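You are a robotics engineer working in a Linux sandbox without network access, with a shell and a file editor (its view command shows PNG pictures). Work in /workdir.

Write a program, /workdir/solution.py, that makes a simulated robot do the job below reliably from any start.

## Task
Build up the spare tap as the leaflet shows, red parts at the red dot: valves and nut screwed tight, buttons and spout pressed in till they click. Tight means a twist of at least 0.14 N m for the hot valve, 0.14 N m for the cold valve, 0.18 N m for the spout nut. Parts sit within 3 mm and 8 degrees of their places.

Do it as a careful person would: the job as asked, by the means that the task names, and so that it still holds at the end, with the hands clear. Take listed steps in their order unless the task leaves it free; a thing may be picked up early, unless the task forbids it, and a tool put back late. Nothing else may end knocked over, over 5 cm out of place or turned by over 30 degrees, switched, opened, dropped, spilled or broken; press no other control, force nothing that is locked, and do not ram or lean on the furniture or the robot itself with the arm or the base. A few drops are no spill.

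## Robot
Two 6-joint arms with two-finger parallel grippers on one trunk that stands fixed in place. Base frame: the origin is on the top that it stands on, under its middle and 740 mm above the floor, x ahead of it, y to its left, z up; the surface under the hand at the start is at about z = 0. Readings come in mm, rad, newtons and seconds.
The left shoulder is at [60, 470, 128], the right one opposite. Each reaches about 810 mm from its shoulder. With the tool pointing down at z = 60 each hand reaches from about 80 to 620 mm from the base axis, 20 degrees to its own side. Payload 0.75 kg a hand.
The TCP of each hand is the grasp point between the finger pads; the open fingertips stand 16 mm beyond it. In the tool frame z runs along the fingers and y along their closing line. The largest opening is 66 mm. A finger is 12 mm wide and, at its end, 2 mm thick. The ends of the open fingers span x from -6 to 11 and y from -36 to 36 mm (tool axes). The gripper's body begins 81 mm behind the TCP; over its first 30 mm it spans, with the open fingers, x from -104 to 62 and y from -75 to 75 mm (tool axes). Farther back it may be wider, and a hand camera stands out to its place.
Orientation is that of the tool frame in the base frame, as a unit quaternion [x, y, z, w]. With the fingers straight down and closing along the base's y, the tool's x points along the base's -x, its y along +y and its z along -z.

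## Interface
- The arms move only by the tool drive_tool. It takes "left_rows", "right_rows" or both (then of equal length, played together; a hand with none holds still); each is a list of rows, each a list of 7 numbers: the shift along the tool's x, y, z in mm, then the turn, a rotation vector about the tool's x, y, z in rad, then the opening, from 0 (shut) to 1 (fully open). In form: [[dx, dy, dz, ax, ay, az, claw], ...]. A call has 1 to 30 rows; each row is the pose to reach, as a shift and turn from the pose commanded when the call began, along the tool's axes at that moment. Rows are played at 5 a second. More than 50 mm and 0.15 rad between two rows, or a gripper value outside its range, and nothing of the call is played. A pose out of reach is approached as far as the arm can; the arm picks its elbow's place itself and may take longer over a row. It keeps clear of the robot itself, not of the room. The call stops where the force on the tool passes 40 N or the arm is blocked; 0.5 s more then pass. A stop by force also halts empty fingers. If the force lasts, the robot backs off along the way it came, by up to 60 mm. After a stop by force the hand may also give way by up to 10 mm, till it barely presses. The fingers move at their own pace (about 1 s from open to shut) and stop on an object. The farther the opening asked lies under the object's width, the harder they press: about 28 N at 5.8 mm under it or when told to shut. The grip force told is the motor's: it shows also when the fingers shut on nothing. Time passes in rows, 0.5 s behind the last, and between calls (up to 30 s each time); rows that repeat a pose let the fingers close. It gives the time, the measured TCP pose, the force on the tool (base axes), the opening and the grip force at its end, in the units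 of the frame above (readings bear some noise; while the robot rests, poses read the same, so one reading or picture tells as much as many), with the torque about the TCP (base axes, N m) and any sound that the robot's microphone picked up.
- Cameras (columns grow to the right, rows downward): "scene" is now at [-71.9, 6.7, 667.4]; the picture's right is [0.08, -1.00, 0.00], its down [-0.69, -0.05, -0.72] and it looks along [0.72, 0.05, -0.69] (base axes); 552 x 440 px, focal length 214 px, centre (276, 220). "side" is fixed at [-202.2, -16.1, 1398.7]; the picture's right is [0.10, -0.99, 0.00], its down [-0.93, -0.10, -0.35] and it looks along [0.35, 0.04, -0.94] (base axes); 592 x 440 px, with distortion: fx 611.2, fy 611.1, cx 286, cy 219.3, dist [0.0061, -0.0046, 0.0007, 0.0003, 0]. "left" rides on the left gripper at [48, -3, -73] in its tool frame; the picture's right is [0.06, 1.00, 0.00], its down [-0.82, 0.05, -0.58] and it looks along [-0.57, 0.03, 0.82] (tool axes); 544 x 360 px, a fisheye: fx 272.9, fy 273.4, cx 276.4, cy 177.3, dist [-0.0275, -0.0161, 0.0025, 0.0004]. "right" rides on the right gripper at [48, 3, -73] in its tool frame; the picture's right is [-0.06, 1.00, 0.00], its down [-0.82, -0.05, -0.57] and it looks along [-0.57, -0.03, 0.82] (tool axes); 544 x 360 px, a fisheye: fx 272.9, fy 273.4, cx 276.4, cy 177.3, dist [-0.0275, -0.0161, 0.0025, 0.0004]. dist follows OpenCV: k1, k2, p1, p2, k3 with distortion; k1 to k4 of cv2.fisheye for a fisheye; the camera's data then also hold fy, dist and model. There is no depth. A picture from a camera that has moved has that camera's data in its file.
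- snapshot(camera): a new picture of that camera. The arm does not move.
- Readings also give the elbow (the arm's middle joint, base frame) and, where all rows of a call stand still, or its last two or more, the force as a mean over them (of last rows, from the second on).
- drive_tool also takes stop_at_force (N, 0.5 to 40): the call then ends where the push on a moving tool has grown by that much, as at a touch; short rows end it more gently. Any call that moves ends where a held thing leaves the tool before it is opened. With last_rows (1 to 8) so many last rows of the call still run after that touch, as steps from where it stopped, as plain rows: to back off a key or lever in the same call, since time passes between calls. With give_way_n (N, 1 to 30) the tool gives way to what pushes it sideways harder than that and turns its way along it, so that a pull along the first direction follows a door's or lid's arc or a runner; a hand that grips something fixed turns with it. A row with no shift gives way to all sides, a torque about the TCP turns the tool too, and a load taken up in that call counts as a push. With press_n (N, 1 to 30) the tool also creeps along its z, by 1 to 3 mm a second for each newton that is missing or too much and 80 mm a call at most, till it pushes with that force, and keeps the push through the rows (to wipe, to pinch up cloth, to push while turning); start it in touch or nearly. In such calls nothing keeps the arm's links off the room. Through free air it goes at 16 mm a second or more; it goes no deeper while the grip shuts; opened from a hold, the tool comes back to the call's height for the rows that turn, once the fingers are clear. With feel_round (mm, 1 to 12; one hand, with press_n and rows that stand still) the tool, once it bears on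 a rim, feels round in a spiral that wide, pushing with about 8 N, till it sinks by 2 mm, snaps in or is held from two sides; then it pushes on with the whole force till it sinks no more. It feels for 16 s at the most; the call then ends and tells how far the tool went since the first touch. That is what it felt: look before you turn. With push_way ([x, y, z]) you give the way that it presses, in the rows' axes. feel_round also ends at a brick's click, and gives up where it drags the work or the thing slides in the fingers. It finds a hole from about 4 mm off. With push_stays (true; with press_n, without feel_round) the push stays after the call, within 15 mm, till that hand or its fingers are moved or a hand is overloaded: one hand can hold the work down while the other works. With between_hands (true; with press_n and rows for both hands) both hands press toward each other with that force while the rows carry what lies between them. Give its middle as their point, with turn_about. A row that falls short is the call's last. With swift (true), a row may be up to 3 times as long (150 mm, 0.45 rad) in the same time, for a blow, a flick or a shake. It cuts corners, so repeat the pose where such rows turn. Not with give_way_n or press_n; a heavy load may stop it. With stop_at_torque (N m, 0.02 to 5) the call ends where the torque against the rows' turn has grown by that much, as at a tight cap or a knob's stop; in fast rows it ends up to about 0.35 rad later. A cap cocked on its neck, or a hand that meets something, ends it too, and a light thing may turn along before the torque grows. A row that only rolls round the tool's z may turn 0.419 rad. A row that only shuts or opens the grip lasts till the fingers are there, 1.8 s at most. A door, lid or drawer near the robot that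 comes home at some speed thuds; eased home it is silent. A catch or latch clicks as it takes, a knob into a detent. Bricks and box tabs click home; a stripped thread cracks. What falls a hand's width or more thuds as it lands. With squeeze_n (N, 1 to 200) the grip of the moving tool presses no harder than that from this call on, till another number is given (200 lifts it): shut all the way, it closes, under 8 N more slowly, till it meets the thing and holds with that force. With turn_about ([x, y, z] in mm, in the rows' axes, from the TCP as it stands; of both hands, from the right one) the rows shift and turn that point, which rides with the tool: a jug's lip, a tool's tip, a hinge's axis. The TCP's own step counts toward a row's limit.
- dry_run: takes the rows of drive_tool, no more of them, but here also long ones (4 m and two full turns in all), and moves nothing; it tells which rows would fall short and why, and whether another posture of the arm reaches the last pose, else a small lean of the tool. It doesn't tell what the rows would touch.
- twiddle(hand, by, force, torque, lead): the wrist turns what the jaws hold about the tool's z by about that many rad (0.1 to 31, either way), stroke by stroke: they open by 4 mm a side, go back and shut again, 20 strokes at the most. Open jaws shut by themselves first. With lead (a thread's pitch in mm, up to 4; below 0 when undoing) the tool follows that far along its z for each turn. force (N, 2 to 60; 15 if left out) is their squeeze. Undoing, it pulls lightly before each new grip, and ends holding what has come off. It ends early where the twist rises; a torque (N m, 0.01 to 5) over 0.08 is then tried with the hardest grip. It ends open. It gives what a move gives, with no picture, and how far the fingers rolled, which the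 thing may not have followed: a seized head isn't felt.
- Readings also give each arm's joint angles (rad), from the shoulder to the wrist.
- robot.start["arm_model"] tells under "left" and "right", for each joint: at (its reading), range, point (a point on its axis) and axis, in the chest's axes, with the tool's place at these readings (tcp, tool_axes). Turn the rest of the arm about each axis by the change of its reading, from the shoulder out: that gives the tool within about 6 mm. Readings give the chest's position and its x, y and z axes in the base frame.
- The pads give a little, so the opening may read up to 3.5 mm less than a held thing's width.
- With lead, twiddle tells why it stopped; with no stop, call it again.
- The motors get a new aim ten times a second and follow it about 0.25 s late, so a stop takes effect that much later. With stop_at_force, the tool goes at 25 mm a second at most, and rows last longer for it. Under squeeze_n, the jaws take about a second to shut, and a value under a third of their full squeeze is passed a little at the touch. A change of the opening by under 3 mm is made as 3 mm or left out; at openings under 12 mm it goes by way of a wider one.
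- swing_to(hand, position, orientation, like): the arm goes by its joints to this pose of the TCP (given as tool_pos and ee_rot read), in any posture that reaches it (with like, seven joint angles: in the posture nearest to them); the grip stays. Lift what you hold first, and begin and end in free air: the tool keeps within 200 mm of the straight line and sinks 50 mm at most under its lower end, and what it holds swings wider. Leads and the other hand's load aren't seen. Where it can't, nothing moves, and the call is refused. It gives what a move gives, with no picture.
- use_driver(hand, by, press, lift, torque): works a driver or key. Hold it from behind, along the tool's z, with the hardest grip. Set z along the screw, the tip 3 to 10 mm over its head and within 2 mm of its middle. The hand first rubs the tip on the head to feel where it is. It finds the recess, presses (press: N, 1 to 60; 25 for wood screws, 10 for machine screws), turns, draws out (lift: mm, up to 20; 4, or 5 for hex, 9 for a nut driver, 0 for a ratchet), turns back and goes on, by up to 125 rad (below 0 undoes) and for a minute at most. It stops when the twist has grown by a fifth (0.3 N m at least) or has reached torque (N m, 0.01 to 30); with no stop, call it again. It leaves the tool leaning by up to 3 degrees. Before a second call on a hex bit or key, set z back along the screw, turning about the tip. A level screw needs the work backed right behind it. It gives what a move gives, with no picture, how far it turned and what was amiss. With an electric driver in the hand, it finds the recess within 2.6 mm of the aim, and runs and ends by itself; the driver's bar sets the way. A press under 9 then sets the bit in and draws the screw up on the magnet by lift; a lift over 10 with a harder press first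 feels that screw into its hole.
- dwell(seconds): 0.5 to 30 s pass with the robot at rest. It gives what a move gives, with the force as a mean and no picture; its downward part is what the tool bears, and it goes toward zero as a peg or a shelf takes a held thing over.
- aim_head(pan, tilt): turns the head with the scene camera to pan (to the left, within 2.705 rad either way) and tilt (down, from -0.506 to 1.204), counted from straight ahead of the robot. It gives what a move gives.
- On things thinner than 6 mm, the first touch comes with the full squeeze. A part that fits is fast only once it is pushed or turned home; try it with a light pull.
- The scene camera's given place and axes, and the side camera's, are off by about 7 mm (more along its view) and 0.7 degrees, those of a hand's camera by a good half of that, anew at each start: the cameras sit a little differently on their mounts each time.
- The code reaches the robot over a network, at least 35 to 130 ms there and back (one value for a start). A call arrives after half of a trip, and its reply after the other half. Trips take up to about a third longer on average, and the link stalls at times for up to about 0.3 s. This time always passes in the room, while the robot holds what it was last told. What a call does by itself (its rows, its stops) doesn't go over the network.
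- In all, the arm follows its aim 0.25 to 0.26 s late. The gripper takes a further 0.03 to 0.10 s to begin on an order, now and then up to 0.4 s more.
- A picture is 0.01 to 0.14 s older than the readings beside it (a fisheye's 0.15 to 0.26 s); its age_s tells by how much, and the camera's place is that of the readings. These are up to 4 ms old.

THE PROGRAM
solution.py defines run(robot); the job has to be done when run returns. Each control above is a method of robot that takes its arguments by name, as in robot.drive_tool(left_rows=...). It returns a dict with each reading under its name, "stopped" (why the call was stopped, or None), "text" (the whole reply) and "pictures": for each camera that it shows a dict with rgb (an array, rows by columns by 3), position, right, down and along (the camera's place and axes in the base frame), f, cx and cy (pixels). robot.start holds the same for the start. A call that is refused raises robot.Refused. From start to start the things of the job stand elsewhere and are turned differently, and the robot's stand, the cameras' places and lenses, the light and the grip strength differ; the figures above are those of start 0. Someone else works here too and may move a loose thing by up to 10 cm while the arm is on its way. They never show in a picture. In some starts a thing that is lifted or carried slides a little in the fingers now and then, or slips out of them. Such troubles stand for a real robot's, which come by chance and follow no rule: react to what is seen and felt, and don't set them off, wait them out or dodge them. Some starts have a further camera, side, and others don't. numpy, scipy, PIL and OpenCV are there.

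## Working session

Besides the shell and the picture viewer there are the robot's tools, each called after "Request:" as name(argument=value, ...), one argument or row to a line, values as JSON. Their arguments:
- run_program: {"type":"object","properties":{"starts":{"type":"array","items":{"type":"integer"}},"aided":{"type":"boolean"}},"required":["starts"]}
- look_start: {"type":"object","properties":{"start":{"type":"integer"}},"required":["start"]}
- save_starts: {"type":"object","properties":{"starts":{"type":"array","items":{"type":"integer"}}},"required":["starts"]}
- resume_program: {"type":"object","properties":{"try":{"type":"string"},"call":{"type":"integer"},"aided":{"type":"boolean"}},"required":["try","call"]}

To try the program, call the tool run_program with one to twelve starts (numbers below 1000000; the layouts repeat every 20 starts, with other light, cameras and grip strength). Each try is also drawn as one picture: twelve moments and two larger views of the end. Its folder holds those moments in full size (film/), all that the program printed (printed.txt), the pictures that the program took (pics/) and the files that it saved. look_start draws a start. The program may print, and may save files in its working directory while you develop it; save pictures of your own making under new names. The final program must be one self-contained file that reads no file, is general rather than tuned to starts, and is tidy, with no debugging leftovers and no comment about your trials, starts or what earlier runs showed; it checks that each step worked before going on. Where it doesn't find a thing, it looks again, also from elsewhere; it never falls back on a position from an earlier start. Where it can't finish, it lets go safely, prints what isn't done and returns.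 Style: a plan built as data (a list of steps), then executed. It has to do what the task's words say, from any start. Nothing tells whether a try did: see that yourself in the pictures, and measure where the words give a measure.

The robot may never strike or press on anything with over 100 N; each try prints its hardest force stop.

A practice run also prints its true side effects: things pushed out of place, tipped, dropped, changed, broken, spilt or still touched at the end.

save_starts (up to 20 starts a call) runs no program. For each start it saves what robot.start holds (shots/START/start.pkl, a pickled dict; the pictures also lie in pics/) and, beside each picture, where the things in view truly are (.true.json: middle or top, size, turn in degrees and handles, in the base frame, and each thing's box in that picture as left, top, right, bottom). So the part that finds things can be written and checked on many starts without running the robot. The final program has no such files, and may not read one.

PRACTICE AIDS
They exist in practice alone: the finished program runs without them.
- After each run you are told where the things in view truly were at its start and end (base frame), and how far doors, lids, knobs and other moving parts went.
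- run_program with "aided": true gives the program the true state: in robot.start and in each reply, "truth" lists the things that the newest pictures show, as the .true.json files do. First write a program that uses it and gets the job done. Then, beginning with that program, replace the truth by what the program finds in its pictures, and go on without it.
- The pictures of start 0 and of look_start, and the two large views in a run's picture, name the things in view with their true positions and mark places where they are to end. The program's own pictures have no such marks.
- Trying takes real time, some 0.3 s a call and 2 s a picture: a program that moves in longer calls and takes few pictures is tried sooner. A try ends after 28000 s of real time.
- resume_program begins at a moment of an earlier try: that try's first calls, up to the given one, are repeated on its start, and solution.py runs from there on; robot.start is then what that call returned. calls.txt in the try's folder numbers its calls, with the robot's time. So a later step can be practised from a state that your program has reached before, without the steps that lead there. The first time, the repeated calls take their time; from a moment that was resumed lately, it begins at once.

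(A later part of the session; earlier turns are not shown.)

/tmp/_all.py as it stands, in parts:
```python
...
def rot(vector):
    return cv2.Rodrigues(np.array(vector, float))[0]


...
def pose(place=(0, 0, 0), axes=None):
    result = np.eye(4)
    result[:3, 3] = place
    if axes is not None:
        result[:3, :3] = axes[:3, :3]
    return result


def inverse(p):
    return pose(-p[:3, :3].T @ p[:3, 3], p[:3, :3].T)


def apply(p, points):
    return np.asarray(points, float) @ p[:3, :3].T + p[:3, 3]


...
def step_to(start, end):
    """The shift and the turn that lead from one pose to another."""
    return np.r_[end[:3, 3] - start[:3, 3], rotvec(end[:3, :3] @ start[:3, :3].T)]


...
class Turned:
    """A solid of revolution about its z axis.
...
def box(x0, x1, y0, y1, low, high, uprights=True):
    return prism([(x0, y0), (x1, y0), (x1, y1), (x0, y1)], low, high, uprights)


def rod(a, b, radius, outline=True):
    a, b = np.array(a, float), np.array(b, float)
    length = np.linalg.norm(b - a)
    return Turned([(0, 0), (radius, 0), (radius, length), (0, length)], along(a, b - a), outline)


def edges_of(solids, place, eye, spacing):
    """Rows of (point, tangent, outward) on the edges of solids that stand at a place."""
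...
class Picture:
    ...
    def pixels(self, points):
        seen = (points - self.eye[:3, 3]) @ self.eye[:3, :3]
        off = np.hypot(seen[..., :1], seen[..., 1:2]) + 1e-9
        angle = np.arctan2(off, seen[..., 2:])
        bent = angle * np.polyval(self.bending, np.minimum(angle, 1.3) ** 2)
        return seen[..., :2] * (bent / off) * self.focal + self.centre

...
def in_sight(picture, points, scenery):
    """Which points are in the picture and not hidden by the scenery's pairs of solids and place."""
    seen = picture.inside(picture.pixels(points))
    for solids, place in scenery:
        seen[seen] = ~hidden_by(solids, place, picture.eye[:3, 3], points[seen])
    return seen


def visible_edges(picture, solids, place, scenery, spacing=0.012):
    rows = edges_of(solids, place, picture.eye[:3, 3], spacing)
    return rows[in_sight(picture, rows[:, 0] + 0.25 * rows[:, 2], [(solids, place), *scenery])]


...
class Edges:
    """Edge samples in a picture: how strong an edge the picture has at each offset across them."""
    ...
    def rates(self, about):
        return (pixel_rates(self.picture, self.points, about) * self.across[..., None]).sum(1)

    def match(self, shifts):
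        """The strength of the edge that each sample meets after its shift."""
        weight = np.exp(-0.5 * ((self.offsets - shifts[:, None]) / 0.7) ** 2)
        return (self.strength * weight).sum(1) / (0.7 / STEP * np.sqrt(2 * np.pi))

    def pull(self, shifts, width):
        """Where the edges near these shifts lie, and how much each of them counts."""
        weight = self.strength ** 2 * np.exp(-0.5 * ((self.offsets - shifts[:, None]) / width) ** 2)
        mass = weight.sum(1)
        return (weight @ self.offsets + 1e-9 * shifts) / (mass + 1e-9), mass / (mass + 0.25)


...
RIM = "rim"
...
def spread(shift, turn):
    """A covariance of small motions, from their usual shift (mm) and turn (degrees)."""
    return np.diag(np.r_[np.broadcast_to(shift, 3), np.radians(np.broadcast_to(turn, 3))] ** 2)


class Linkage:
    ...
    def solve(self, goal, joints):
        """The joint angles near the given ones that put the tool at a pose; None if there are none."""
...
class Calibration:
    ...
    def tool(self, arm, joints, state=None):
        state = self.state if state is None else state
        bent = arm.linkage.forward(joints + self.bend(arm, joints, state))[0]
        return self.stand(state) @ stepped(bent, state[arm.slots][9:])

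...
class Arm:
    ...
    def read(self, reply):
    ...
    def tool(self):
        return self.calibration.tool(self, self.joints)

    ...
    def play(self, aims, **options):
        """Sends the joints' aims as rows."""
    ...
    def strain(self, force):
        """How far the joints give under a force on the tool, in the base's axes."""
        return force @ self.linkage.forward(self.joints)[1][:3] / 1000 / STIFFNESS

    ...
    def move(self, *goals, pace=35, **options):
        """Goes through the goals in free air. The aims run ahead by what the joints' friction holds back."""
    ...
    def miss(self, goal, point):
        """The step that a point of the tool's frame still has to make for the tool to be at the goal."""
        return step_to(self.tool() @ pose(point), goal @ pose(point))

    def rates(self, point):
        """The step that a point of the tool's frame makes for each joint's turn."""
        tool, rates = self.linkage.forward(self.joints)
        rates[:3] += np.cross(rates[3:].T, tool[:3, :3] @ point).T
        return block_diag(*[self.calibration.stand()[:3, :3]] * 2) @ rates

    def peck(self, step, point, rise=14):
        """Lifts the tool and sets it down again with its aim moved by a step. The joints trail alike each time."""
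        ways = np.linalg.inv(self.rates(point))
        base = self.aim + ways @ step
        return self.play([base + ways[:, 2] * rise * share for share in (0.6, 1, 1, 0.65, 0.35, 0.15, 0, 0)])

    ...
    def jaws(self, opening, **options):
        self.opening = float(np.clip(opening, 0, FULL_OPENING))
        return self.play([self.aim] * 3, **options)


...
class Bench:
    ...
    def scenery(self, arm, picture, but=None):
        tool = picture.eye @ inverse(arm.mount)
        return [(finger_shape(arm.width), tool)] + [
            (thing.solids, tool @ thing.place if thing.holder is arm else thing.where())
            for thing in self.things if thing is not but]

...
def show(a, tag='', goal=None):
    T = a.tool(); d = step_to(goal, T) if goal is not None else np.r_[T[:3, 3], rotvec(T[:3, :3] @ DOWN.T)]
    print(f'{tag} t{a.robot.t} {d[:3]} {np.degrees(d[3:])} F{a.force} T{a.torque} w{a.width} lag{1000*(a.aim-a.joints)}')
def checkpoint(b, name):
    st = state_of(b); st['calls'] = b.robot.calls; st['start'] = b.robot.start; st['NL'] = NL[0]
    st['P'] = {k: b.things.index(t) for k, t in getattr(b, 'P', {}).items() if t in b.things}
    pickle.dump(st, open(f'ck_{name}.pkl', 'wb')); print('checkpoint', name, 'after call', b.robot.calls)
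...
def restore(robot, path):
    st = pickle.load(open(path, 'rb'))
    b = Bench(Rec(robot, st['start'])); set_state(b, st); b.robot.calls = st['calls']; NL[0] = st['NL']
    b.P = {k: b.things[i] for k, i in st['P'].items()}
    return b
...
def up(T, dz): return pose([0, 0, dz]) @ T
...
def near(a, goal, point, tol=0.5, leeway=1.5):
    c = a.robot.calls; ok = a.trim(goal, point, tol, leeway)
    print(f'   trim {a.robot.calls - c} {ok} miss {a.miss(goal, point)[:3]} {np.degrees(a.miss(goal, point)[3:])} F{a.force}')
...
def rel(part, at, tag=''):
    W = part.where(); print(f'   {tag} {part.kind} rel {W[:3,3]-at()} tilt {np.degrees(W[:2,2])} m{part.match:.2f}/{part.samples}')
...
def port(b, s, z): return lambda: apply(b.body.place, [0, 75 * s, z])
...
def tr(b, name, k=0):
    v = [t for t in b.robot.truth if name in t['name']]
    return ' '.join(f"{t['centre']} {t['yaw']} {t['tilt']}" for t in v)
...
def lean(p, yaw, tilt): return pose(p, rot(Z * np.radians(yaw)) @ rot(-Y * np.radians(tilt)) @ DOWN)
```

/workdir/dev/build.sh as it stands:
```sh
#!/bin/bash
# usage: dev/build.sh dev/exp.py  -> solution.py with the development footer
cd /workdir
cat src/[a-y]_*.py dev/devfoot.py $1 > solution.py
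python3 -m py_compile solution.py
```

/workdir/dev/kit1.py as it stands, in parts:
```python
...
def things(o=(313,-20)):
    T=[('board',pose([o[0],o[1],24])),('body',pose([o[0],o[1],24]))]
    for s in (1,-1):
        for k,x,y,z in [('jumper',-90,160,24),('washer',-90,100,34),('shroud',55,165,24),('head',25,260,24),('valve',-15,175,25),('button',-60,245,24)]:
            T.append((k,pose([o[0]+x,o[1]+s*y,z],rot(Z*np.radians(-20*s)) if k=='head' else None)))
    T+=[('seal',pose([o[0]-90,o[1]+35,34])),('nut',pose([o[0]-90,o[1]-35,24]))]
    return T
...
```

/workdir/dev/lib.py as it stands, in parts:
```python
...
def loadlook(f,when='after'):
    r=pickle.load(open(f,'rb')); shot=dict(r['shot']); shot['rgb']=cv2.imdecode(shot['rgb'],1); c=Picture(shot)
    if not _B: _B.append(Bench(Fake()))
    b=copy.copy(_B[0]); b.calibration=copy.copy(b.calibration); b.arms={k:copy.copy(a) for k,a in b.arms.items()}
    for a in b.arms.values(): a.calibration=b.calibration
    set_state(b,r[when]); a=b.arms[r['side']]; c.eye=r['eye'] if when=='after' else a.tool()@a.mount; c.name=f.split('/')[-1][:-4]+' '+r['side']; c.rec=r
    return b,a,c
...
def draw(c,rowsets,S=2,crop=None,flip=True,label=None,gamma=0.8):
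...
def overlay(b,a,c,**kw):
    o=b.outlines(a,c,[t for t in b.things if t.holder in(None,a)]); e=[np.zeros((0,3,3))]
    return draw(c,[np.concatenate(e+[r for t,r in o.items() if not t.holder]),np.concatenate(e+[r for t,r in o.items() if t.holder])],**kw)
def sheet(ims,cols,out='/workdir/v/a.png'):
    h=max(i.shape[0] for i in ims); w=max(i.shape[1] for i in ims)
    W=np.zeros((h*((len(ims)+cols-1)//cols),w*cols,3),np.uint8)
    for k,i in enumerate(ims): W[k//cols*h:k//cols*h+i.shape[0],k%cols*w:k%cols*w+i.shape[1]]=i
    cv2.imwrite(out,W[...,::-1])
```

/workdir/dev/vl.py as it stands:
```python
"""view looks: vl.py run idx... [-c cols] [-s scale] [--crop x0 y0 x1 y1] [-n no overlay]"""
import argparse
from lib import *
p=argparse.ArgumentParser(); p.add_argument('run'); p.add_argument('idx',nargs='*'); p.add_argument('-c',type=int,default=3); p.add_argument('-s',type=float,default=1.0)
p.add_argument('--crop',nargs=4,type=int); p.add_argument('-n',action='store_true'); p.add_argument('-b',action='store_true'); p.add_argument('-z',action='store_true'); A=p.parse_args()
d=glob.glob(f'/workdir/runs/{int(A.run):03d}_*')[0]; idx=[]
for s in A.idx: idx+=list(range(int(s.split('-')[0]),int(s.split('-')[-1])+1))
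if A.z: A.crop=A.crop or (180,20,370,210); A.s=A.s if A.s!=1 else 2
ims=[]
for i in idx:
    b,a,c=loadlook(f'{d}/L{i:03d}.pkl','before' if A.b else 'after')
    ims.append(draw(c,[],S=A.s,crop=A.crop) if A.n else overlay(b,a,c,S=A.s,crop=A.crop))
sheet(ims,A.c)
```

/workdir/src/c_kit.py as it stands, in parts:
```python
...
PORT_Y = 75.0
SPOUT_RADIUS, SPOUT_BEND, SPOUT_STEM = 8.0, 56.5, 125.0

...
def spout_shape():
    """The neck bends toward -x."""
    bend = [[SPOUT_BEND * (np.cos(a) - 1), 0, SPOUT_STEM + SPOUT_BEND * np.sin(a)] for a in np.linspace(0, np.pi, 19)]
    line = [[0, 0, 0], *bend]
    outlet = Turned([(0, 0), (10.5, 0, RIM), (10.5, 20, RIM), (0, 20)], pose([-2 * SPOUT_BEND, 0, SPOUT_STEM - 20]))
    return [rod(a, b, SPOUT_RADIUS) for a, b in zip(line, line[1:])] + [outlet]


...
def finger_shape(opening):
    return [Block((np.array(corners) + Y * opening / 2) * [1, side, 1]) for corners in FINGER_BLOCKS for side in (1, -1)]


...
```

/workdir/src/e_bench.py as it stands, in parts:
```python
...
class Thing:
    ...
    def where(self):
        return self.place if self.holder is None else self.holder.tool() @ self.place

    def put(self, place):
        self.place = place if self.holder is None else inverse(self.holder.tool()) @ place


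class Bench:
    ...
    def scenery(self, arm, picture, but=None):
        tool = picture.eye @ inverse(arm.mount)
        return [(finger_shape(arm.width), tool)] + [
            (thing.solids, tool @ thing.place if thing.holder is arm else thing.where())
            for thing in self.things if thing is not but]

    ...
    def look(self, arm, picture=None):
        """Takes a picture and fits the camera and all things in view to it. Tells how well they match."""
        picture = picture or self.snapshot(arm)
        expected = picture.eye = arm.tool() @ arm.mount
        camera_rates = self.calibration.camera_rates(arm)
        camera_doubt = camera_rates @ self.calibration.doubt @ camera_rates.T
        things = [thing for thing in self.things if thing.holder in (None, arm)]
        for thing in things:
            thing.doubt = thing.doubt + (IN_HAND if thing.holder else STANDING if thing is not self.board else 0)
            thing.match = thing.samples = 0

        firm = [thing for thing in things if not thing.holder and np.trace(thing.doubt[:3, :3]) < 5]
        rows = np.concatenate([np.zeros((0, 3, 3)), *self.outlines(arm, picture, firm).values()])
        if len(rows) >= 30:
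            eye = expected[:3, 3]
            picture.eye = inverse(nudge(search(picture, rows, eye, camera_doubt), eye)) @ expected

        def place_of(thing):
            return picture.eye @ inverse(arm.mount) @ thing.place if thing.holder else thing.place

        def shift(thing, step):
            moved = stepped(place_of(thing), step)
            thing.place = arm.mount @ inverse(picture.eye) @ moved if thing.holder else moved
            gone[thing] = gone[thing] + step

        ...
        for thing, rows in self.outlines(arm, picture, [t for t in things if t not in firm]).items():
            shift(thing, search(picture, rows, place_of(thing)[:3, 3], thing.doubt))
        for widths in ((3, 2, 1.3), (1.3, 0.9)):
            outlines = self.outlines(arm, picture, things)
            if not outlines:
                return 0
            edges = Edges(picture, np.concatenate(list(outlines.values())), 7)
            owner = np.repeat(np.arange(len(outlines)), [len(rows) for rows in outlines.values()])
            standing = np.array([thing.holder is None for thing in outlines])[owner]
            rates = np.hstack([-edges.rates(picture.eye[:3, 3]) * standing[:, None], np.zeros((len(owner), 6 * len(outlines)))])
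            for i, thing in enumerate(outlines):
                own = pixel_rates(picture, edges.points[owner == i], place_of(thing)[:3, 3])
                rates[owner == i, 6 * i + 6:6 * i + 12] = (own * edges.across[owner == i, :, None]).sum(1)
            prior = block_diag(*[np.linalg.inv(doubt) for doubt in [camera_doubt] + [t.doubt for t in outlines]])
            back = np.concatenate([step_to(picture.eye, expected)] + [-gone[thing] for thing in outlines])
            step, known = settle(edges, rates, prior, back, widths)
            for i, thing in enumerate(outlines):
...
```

View /workdir/v/a.png

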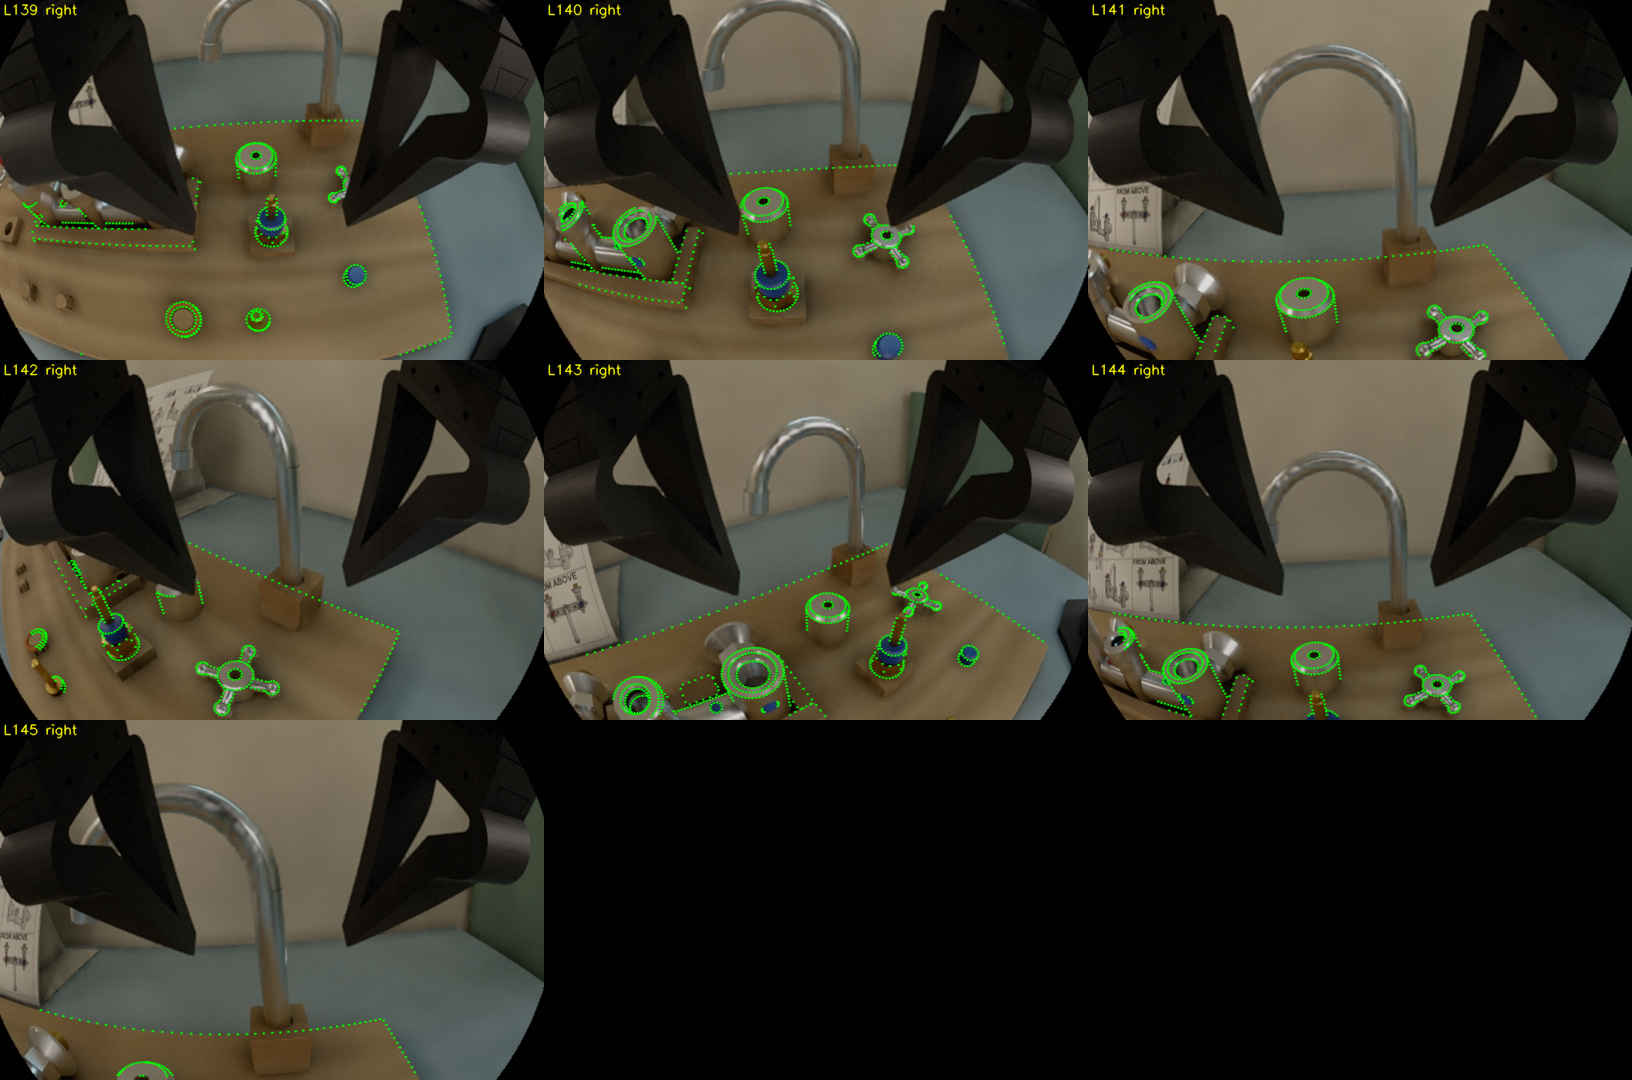

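```bash
cd /workdir/dev && export OMP_NUM_THREADS=1 OPENBLAS_NUM_THREADS=1 && cat > sp0.py <<'EOF'
from lib import *
L=[loadlook(f) for f in sorted(glob.glob('/workdir/runs/031_start0/L*.pkl'))]
def shape(stem,bend,r,ro,z0,z1):
    line=[[0,0,0]]+[[bend*(np.cos(a)-1),0,stem+bend*np.sin(a)] for a in np.linspace(0,np.pi,13)]+[[-2*bend,0,z1]]
    return [rod(a,b,r) for a,b in zip(line,line[1:])]+[Turned([(0,0),(ro,0,RIM),(ro,z1-z0,RIM),(0,z1-z0)],pose([-2*bend,0,z0]))]
def model(p): return shape(*p[5:]), pose([p[0],p[1],1],rot([p[2]/100,p[3]/100,0])@rot(Z*(-np.pi/2+p[4]/100)))
p=np.array([112,-240,-5,0,0,125,56.5,8,10.5,100,118.])
blk=([box(94,130,-258,-222,0,35)],np.eye(4))
def rows_of(p,b,a,c):
    s,P=model(p); return edges_of(s,P,c.eye[:3,3],0.012)
for widths in ((5,4),(3,2),(2,1.3),(1.3,0.9),(0.9,)):
    As=[];Es=[]
    for b,a,c in L:
        s,P=model(p); rows=rows_of(p,b,a,c); ok=in_sight(c,rows[:,0]+0.25*rows[:,2],[(s,P),blk]+b.scenery(a,c)[:1])
        e=Edges(c,rows[ok],12); A=[]
        for i in range(len(p)):
            q=p.copy(); q[i]+=1e-4; r2=rows_of(q,b,a,c)
            A.append(((c.pixels(r2[ok,0])-e.at)*e.across).sum(1)/1e-4 if len(r2)==len(rows) else np.zeros(ok.sum()))
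        As.append(np.array(A).T); Es.append(e)
    st=np.zeros(len(p))
    for w in widths:
        for _ in range(5):
            H=np.eye(len(p))*0.02; g=np.zeros(len(p))
            for A,e in zip(As,Es):
                aims,wt=e.pull(A@st,w); H+=(A.T*wt)@A/(2*w)**2; g+=(A.T*wt)@aims/(2*w)**2
            st=np.linalg.solve(H,g)
    p=p+st; print(p,[round(e.match(A@st).mean(),2) for A,e in zip(As,Es)])
ims=[]
for b,a,c in L[:6]:
    s,P=model(p); rows=visible_edges(c,s,P,[blk]+b.scenery(a,c)[:1]); u=c.pixels(apply(P,[-50,0,110]))
    x0,y0=int(np.clip(u[0]-110,0,324)),int(np.clip(u[1]-120,0,120))
    ims.append(draw(c,[rows],S=2.2,crop=(x0,y0,x0+220,y0+240)))
sheet(ims,3)
EOF
python3 sp0.py
```

```text
[ 111.51 -245.21   -5.32    0.15    0.87  123.39   55.88    6.89   10.09  100.03  116.38] [np.float64(0.29), np.float64(0.33), np.float64(0.33), np.float64(0.29), np.float64(0.25), np.float64(0.33), np.float64(0.27)]
[ 111.82 -245.76   -4.92   -0.19    5.26  124.36   55.01    7.82    6.3    99.58  116.24] [np.float64(0.41), np.float64(0.42), np.float64(0.43), np.float64(0.36), np.float64(0.32), np.float64(0.48), np.float64(0.4)]
[ 111.63 -245.93   -5.2    -0.22    5.79  125.08   54.75    8.01    5.23   99.47  116.08] [np.float64(0.43), np.float64(0.43), np.float64(0.47), np.float64(0.35), np.float64(0.36), np.float64(0.5), np.float64(0.44)]
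[ 112.01 -245.9    -5.24   -0.64    5.3   125.3    54.63    8.09    3.41   98.06  116.04] [np.float64(0.43), np.float64(0.45), np.float64(0.48), np.float64(0.34), np.float64(0.38), np.float64(0.5), np.float64(0.46)]
[ 112.17 -245.88   -5.23   -0.8     5.21  125.31   54.64    8.09    2.91   97.94  115.85] [np.float64(0.43), np.float64(0.45), np.float64(0.48), np.float64(0.33), np.float64(0.39), np.float64(0.5), np.float64(0.46)]
```

View /workdir/v/a.png

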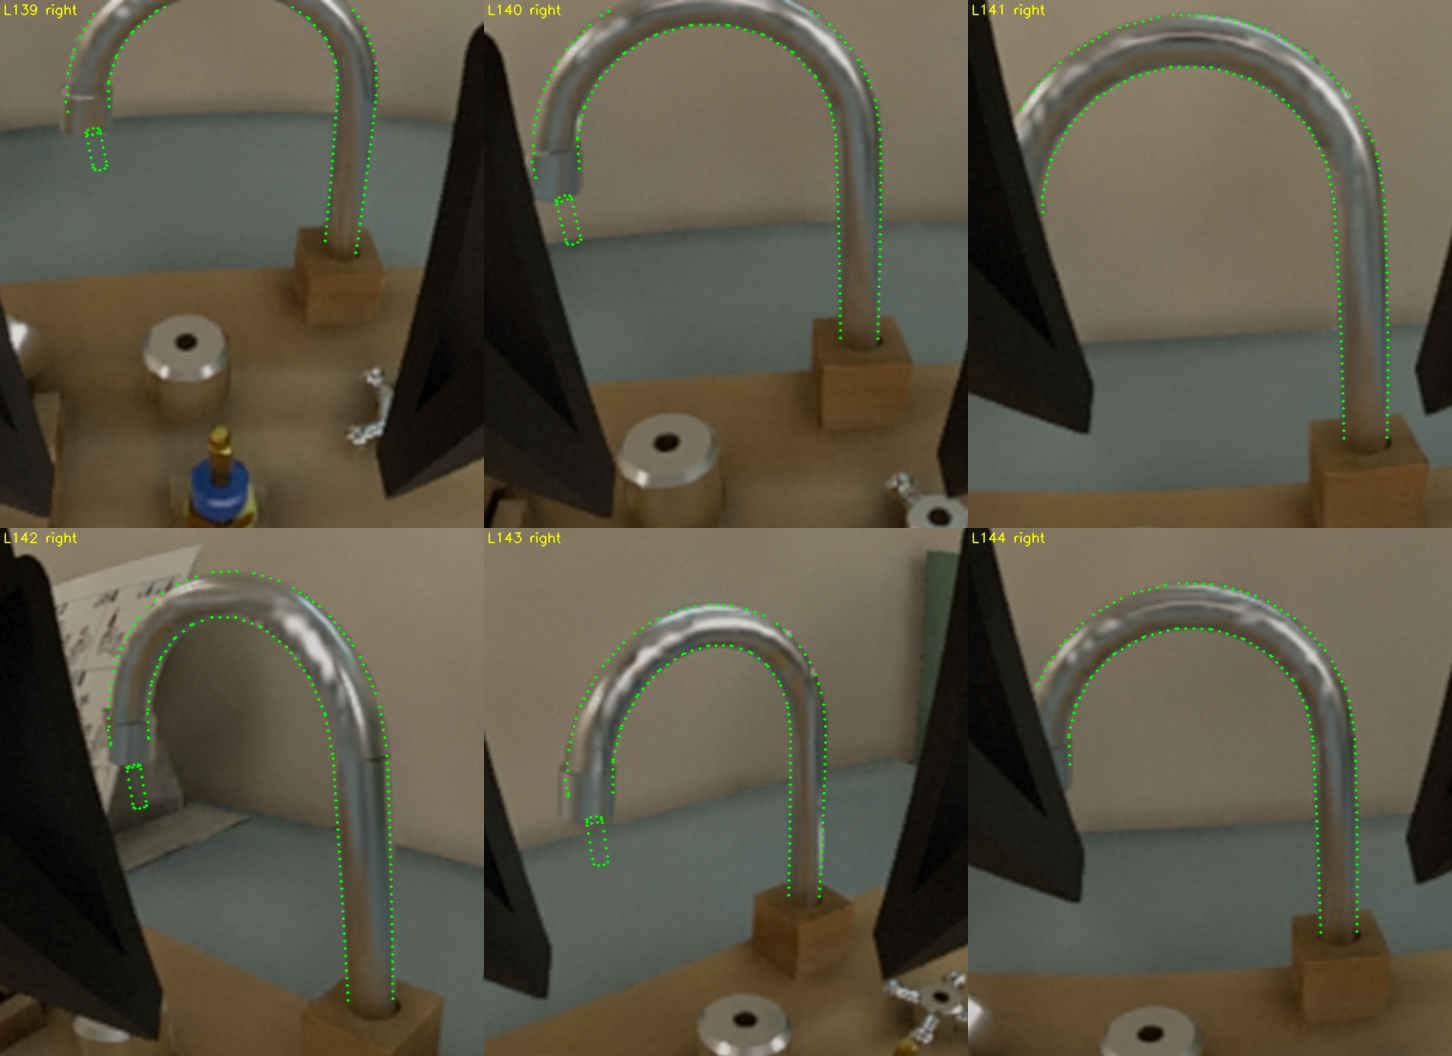

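```bash
cd /workdir/dev && export OMP_NUM_THREADS=1 OPENBLAS_NUM_THREADS=1 && sed -i 's/^p=np.array.*/p=np.array([112.17,-245.88,-5.23,-0.8,5.21,125.3,54.7,8,10.3,114,129.])/; s/for widths in ((5,4),(3,2),/for widths in (/; s/+\[\[-2\*bend,0,z1\]\]//' sp0.py && python3 sp0.py | cut -c1-120 && cd .. && python3 - <<'EOF'
s=open('src/c_kit.py').read()
s=s.replace('8.0, 56.5, 125.0','8.0, 55.0, 125.0').replace('np.linspace(0, np.pi, 19)','np.linspace(0, np.pi, 13)')
s=s.replace('Turned([(0, 0), (10.5, 0, RIM), (10.5, 20, RIM), (0, 20)], pose([-2 * SPOUT_BEND, 0, SPOUT_STEM - 20]))','Turned([(0, 0), (10.3, 0, RIM), (10.3, 15, RIM), (0, 15)], pose([-2 * SPOUT_BEND, 0, SPOUT_STEM - 11]))')
open('src/c_kit.py','w').write(s)
s=open('src/e_bench.py').read()
s=s.replace("things = [thing for thing in self.things if thing.holder in (None, arm)]","things = list(self.things)")
s=s.replace("firm = [thing for thing in things if not thing.holder and","firm = [thing for thing in things if not thing.holder and")
s=s.replace("return picture.eye @ inverse(arm.mount) @ thing.place if thing.holder else thing.place","return picture.eye @ inverse(arm.mount) @ thing.place if thing.holder is arm else thing.where()")
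s=s.replace("""            thing.place = arm.mount @ inverse(picture.eye) @ moved if thing.holder else moved
""","""            if thing.holder is arm:
                thing.place = arm.mount @ inverse(picture.eye) @ moved
            else:
                thing.put(moved)
""")
s=s.replace("standing = np.array([thing.holder is None for","standing = np.array([thing.holder is not arm for")
s=s.replace("""        return [(finger_shape(arm.width), tool)] + [
""","""        return [(finger_shape(arm.width), tool)] + [
""")
open('src/e_bench.py','w').write(s)
EOF
cat > dev/x15.py <<'EOF'
def experiment(robot):
    b = restore(robot, '/workdir/runs/031_start0/ck_sp0.pkl'); VERB[0] = 1
    a = b.arms['right']; L = b.arms['left']; s = b.things[-1]; at = port(b, 0, 71.5)
    s.place = pose([112.17,-245.88,1], rot([-0.0523,-0.008,0]) @ rot(Z * (-np.pi/2 + 0.052))); s.doubt = spread([1, 1, 0.1], [0.5, 0.5, 2])
    b.look(a); G = lean([0, 0, 105], 90, 40) @ pose([-2, 0, -3]); a.opening = 40
    a.move(s.place @ G @ pose([0, 0, -35])); b.look(a); rel(s, at)
    a.move(s.place @ G, pace=10); near(a, s.place @ G, 3 * Z, 1.0); b.look(a)
    a.jaws(0, squeeze_n=200); show(a, 'shut', s.place @ G)
    s.place = inverse(a.tool()) @ s.place; s.holder = a; s.doubt = spread([2, 2, 0.5], [1.5, 1.5, 2]); b.look(a)
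    a.move(up(a.tool(), 50), pace=10); s.doubt = spread([2, 2, 0.5], [1.5, 1.5, 2]); b.look(a); print(step_to(inverse(G), s.place), tr(b, 'spout').split('[')[-1]); show(a, 'lifted')
    def goal(dz): return pose(at() + Z * dz) @ inverse(s.place)
    g = goal(75); T = a.tool()
    a.move(up(T, g[2, 3] - T[2, 3]), g); b.look(a)
    L.opening = 66
    L.move(lean([-110, 140, 130], -50, 15)); b.look(L)
    a.move(goal(20), pace=15); b.look(a); rel(s, at); s.doubt = spread([2, 2, 1.5], [1, 1, 1]); b.look(L); rel(s, at)
    print(tr(b, 'spout').split('[')[-1]); checkpoint(b, 'sp1')
EOF
dev/build.sh dev/x15.py
```

```text
[ 112.56 -245.91   -5.17   -1.16    4.34  125.04   54.79    8.      8.96  118.45  127.98] [np.float64(0.43), np.float64(
[ 112.56 -245.77   -5.08   -1.19    4.18  125.03   54.83    8.1     9.64  118.64  127.52] [np.float64(0.46), np.float64(
[ 112.48 -245.69   -4.99   -1.08    4.25  124.89   54.91    8.12    9.74  118.59  127.49] [np.float64(0.46), np.float64(
```

Request:
resume_program(
  try="runs/031_start0",
  call=505,
  aided=true,
)

```text
start 0: the program ran to its end; ended at 583 s after 18 calls; force stops 0; side effects: mx spout is still touched; picture: runs/032_start0/film.png
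truly, at the start (base frame, mm): valve jumper middle [223.0, 140.0, 42.0], turned -90.0 degrees; fibre washer middle [223.0, 80.0, 35.0], turned -90.0 degrees; valve shroud middle [368.0, 145.0, 41.0], turned -90.0 degrees; cross head middle [338.0, 240.0, 33.0], turned -110.0 degrees; valve jumper middle [223.0, -180.0, 42.0], turned -90.0 degrees; fibre washer middle [223.0, -120.0, 35.0], turned -90.0 degrees; valve shroud middle [368.0, -185.0, 41.0], turned -90.0 degrees; cross head middle [338.0, -280.0, 33.0], turned -70.0 degrees; spout seal middle [223.0, 15.0, 36.0], turned -90.0 degrees; hot valve middle [298.0, 155.0, 60.0], turned -90.0 degrees; index button middle [253.0, 225.0, 30.0], turned -90.0 degrees; cold valve middle [298.0, -195.0, 60.0], turned -90.0 degrees; index button middle [253.0, -265.0, 30.0], turned -90.0 degrees; spout nut middle [223.0, -55.0, 33.0], turned -90.0 degrees; swan neck spout middle [425.0, -205.0, 117.0], turned 180.0 degrees; mixer body middle [350.0, -20.0, 56.0], turned -90.0 degrees
truly, at the end (base frame, mm): valve shroud middle [324.0, 55.0, 99.0], turned -92.0 degrees; cross head middle [323.0, 55.0, 125.0], turned -123.0 degrees; valve jumper middle [223.0, -180.0, 42.0], turned -90.0 degrees; fibre washer middle [223.0, -120.0, 35.0], turned -90.0 degrees; valve shroud middle [368.0, -185.0, 41.0], turned -90.0 degrees; cross head middle [338.0, -280.0, 33.0], turned -70.0 degrees; spout seal middle [323.0, -21.0, 88.0], turned -87.0 degrees; index button middle [324.0, 54.0, 141.0], turned -63.0 degrees; cold valve middle [298.0, -195.0, 60.0], turned -90.0 degrees; index button middle [253.0, -265.0, 30.0], turned -90.0 degrees; spout nut middle [323.0, -21.0, 85.0], turned -40.0 degrees; swan neck spout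 middle [266.0, -16.0, 208.0], turned -91.0 degrees; mixer body middle [350.0, -21.0, 56.0], turned -90.0 degrees; mixer board middle [313.0, -20.0, 30.0], turned -90.0 degrees; mixer leaflet middle [576.0, 242.0, 133.0], turned -90.0 degrees
  look 146 right call 506 match 0.48 corr [ 0.05  0.06 -0.07] [ 0.   -0.01 -0.01] tcp [  59.   -239.06  127.97] cpu 0.1
  look 147 right call 508 match 0.45 corr [-0.   -0.07 -0.41] [-0.02  0.01 -0.02] tcp [  85.91 -241.92  131.87] cpu 0.2
    spout rel [ 102.14 -245.78  -70.63] tilt [-0.54  2.88] m0.43/207
   trim 2 True miss [-0.37  0.24  1.27] [ 0.01 -0.09 -0.06] F[-2.2 -0.8 -0.8]
  look 148 right call 512 match 0.48 corr [0.23 0.49 0.03] [ 0.01  0.02 -0.02] tcp [ 110.97 -240.2   108.22] cpu 0.2
shut t571.3 [ 1.51  0.21 -1.39] [ 0.08  0.02 -0.06] F[-0.7 -1.5  0. ] T[0.05 0.01 0.04] w16.0 lag[  5.63  -2.29  -4.     1.59   6.08 -12.16]
  look 149 right call 514 match 0.55 corr [-0.04 -0.   -0.01] [ 0.  0. -0.] tcp [ 111.34 -240.37  108.04] cpu 0.4 | spout in hand [70.51 -0.01 81.04] tilt [-36.97   0.05] m0.43/176
  look 150 right call 516 match 0.60 corr [-0.01 -0.   -0.  ] [-0.  0.  0.] tcp [ 110.09 -241.2   154.98] cpu 0.4 | spout in hand [70.63  0.89 80.91] tilt [-36.75  -0.47] m0.48/175
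[ 1.14  0.89 -2.52 -0.02 -0.   -0.01] 420.0, -206.0, 163.0] -177.0 3
lifted t573.8 [ 110.09 -241.2   154.98] [ -1.9  -40.07   4.28] F[ 1.1  0.4 -2.6] T[ 0.   -0.07  0.07] w16.0 lag[  0.25 -22.76  -8.19   3.17   0.55  -9.08]
  look 151 right call 518 match 0.44 corr [-0.11  0.09 -0.02] [-0.    0.01  0.01] tcp [ 10.73   0.81 251.03] cpu 0.3 | spout in hand [70.56  0.86 80.74] tilt [-36.61  -0.47] m0.46/175
  look 152 left call 520 match 0.34 corr [-0.19  0.07 -0.7 ] [-0.07  0.02  0.11] tcp [-107.53  142.58  126.52] cpu 0.2
  look 153 right call 522 match 0.45 corr [-0.28  0.24  0.26] [0.   0.03 0.02] tcp [  8.92   2.64 198.65] cpu 0.3 | spout in hand [70.4   0.63 80.81] tilt [-36.46  -0.35] m0.47/177
    spout rel [ 1.03 -0.16 19.86] tilt [-1.01  0.07] m0.47/177
  look 154 left call 523 match 0.34 corr [ 0.18 -0.31  0.02] [-0.04 -0.   -0.02] tcp [-107.35  142.28  126.54] cpu 0.2
    spout rel [ 2.67  1.12 19.9 ] tilt [-0.93  0.27] m0.33/54
266.0, -16.0, 208.0] -91.0 1
checkpoint sp1 after call 523
```

```bash
cd /workdir/dev; sed -i 's/o=b.outlines(a,c,\[t for t in b.things if t.holder in(None,a)\])/o=b.outlines(a,c,b.things)/' lib.py; python3 vl.py 32 $(ls ../runs/032_start0 | grep ^L | sed 's/L0*//; s/.pkl//' | tr '\n' ' ') -c 3 
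```

```text
(no output)
```

View /workdir/v/a.png

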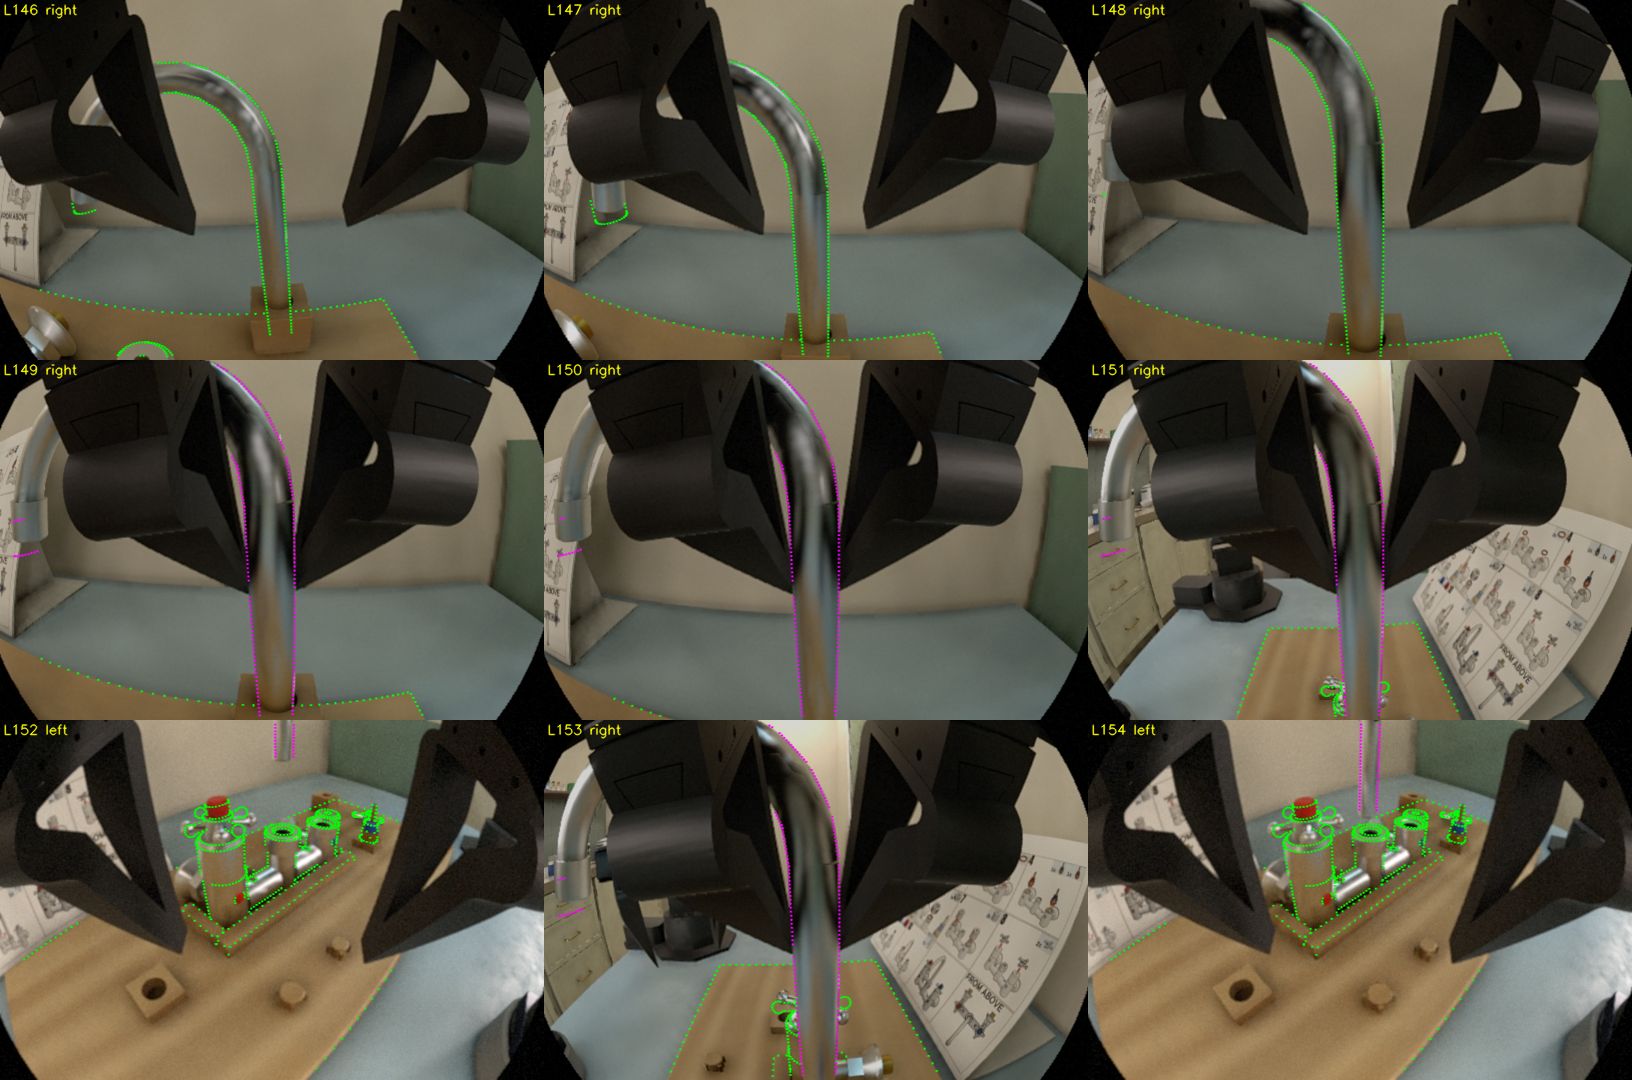

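```bash
cd /workdir && sed -i 's/Turned(\[(0, 0), (10.3, 0, RIM), (10.3, 15, RIM), (0, 15)\], pose(\[-2 \* SPOUT_BEND, 0, SPOUT_STEM - 11\]))/Turned([(0, 0), (9.8, 0, RIM), (9.8, 15), (0, 15)], pose([-2 * SPOUT_BEND, 0, SPOUT_STEM - 6]))/; s/line = \[\[0, 0, 0\], \*bend\]/line = [[0, 0, 0], *bend]/' src/c_kit.py && cat > dev/x16.py <<'EOF'
def experiment(robot):
    b = restore(robot, '/workdir/runs/032_start0/ck_sp1.pkl'); VERB[0] = 0
    a = b.arms['right']; L = b.arms['left']; s = b.things[-1]; at = port(b, 0, 71.5)
    b.things.remove(b.P['head', 'left'])
    def goal(dz): return pose(at() + Z * dz) @ inverse(s.place)
    def watch(tag):
        s.doubt = spread([1, 1, 1], [0.3, 0.3, 0.3]); b.look(L); rel(s, at, f'{tag} F{a.force} T{a.torque} lag {1000*(a.aim-a.joints)} ' + tr(b, 'spout').split('[')[-1])
    L.move(lean([-70, 70, 85], -40, 15)); watch('near')
    a.move(goal(6), pace=8); watch('hover')
    for k in range(6):
        P = s.place[:3, 3]; m = a.miss(goal(-6), P)
        if k: m[2] = 0; m[:2] *= 0.7; m[3:] *= 0.3
        a.peck(m, P); watch('peck')
        if s.where()[2, 3] - at()[2] < -3: break
    for k in range(3):
        m = a.miss(goal(-11 - 5 * k), P); m[3:] = 0; d = np.linalg.solve(a.rates(P), m)
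        a.play([a.aim + d / 2, a.aim + d, a.aim + d]); watch('down')
        if a.force[2] > 6: break
    checkpoint(b, 'sp2')
    for k in range(14):
        r = a.play([a.aim - a.strain(2.5 * Z)] * 3); watch('push')
        if r.get('heard') or a.force[2] > 32: print(r.get('heard')); break
    b.look(a)
    a.play([a.aim + a.strain(2.5 * k * Z)] * 3); watch('relax')
    s.place = s.where(); s.holder = None; a.jaws(40); a.move(a.tool() @ pose([0, 0, -50])); watch('free'); b.look(a)
    checkpoint(b, 'sp3')
EOF
dev/build.sh dev/x16.py
```

```text
(no output)
```

Request:
resume_program(
  try="runs/032_start0",
  call=523,
  aided=true,
)

```text
start 0: the program crashed; ended at 615 s after 42 calls; force stops 0; side effects: none; picture: runs/033_start0/film.png
truly, at the start (base frame, mm): valve jumper middle [223.0, 140.0, 42.0], turned -90.0 degrees; fibre washer middle [223.0, 80.0, 35.0], turned -90.0 degrees; valve shroud middle [368.0, 145.0, 41.0], turned -90.0 degrees; cross head middle [338.0, 240.0, 33.0], turned -110.0 degrees; valve jumper middle [223.0, -180.0, 42.0], turned -90.0 degrees; fibre washer middle [223.0, -120.0, 35.0], turned -90.0 degrees; valve shroud middle [368.0, -185.0, 41.0], turned -90.0 degrees; cross head middle [338.0, -280.0, 33.0], turned -70.0 degrees; spout seal middle [223.0, 15.0, 36.0], turned -90.0 degrees; hot valve middle [298.0, 155.0, 60.0], turned -90.0 degrees; index button middle [253.0, 225.0, 30.0], turned -90.0 degrees; cold valve middle [298.0, -195.0, 60.0], turned -90.0 degrees; index button middle [253.0, -265.0, 30.0], turned -90.0 degrees; spout nut middle [223.0, -55.0, 33.0], turned -90.0 degrees; swan neck spout middle [425.0, -205.0, 117.0], turned 180.0 degrees; mixer body middle [350.0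, -20.0, 56.0], turned -90.0 degrees
truly, at the end (base frame, mm): valve shroud middle [323.0, 54.0, 99.0], turned -91.0 degrees; cross head middle [323.0, 54.0, 125.0], turned -123.0 degrees; valve jumper middle [223.0, -180.0, 42.0], turned -90.0 degrees; fibre washer middle [223.0, -120.0, 35.0], turned -90.0 degrees; valve shroud middle [368.0, -185.0, 41.0], turned -90.0 degrees; cross head middle [338.0, -280.0, 33.0], turned -70.0 degrees; index button middle [323.0, 54.0, 141.0], turned -62.0 degrees; cold valve middle [298.0, -195.0, 60.0], turned -90.0 degrees; index button middle [253.0, -265.0, 30.0], turned -90.0 degrees; spout nut middle [323.0, -21.0, 85.0], turned -37.0 degrees; swan neck spout middle [266.0, -40.0, 152.0], turned -71.0 degrees; mixer body middle [349.0, -21.0, 56.0], turned -90.0 degrees; mixer board middle [313.0, -20.0, 30.0], turned -90.0 degrees; mixer leaflet middle [576.0, 242.0, 133.0], turned -90.0 degrees
 3 spout rel [  1.25  -3.52 -35.12] tilt [-3.37  1.75] m0.28/61
   push F[ 7.6  8.4 15.6] T[ 0.17 -0.44 -0.01] lag [ 18.91  24.23  38.66 -25.13  26.2   26.82] 264.0, -21.0, 156.0] -94.0 3 spout rel [  1.19  -2.43 -35.53] tilt [-4.06  1.81] m0.30/61
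   push F[ 8.6  9.6 17.9] T[ 0.25 -0.45 -0.02] lag [ 15.85  30.01  41.43 -23.55  33.35  22.7 ] 264.0, -21.0, 155.0] -94.0 3 spout rel [  1.16  -1.55 -36.07] tilt [-4.91  1.89] m0.30/61
   push F[ 8.5 11.1 20.3] T[ 0.26 -0.49 -0.03] lag [ 13.3   34.63  46.91 -22.41  36.19  22.22] 263.0, -21.0, 155.0] -94.0 3 spout rel [ -0.25  -2.22 -36.5 ] tilt [-7.35  1.2 ] m0.24/62
   push F[ 8.2 12.4 20.2] T[ 0.28 -0.52 -0.06] lag [ 14.64  36.48  49.79 -28.47  34.53  29.52] 262.0, -20.0, 154.0] -95.0 4 spout rel [  0.33  -1.81 -39.08] tilt [-5.47  2.28] m0.31/61
   push F[10.3 10.4 18.8] T[ 0.28 -0.39 -0.02] lag [ 19.71  34.22  47.48 -26.98  34.5   28.32] 264.0, -17.0, 154.0] -98.0 3 spout rel [  0.62  -6.85 -46.18] tilt [-6.32  2.8 ] m0.23/62
   push F[10.7 12.7 21.6] T[ 0.28 -0.4  -0.05] lag [ 19.49  39.02  52.09 -30.26  37.86  24.02] 264.0, -17.0, 154.0] -98.0 3 spout rel [  1.07  -6.55 -46.38] tilt [-5.85  2.81] m0.24/62
   [562 drive_tool] stopped in row 3 (right hand): the held thing left the tool; the commanded pose is now the measured one 
   push F[ 0.4 -0.5  0.9] T[ 0.01  0.   -0.05] lag [0. 0. 0. 0. 0. 0.] 266.0, -40.0, 152.0] -71.0 2 spout rel [-27.1  -30.07 -88.1 ] tilt [-3.43  8.27] m0.26/115
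Traceback (most recent call last):
  File "solution.py", line 936, in run
    try: experiment(robot)
         ~~~~~~~~~~^^^^^^^
  File "solution.py", line 1055, in experiment
    a.play([a.aim + a.strain(2.5 * k * Z)] * 3); watch('relax')
    ~~~~~~^^^^^^^^^^^^^^^^^^^^^^^^^^^^^^^^^^^^^
  File "solution.py", line 676, in play
    reply = self.read(self.robot.drive_tool(**{f"{self.side}_rows": rows}, **options))
                      ~~~~~~~~~~~~~~~~~~~~~^^^^^^^^^^^^^^^^^^^^^^^^^^^^^^^^^^^^^^^^^^
  File "solution.py", line 876, in call
    r = f(**kw); s.calls += 1
Refused: row 1 steps farther than a row can; nothing moved
```

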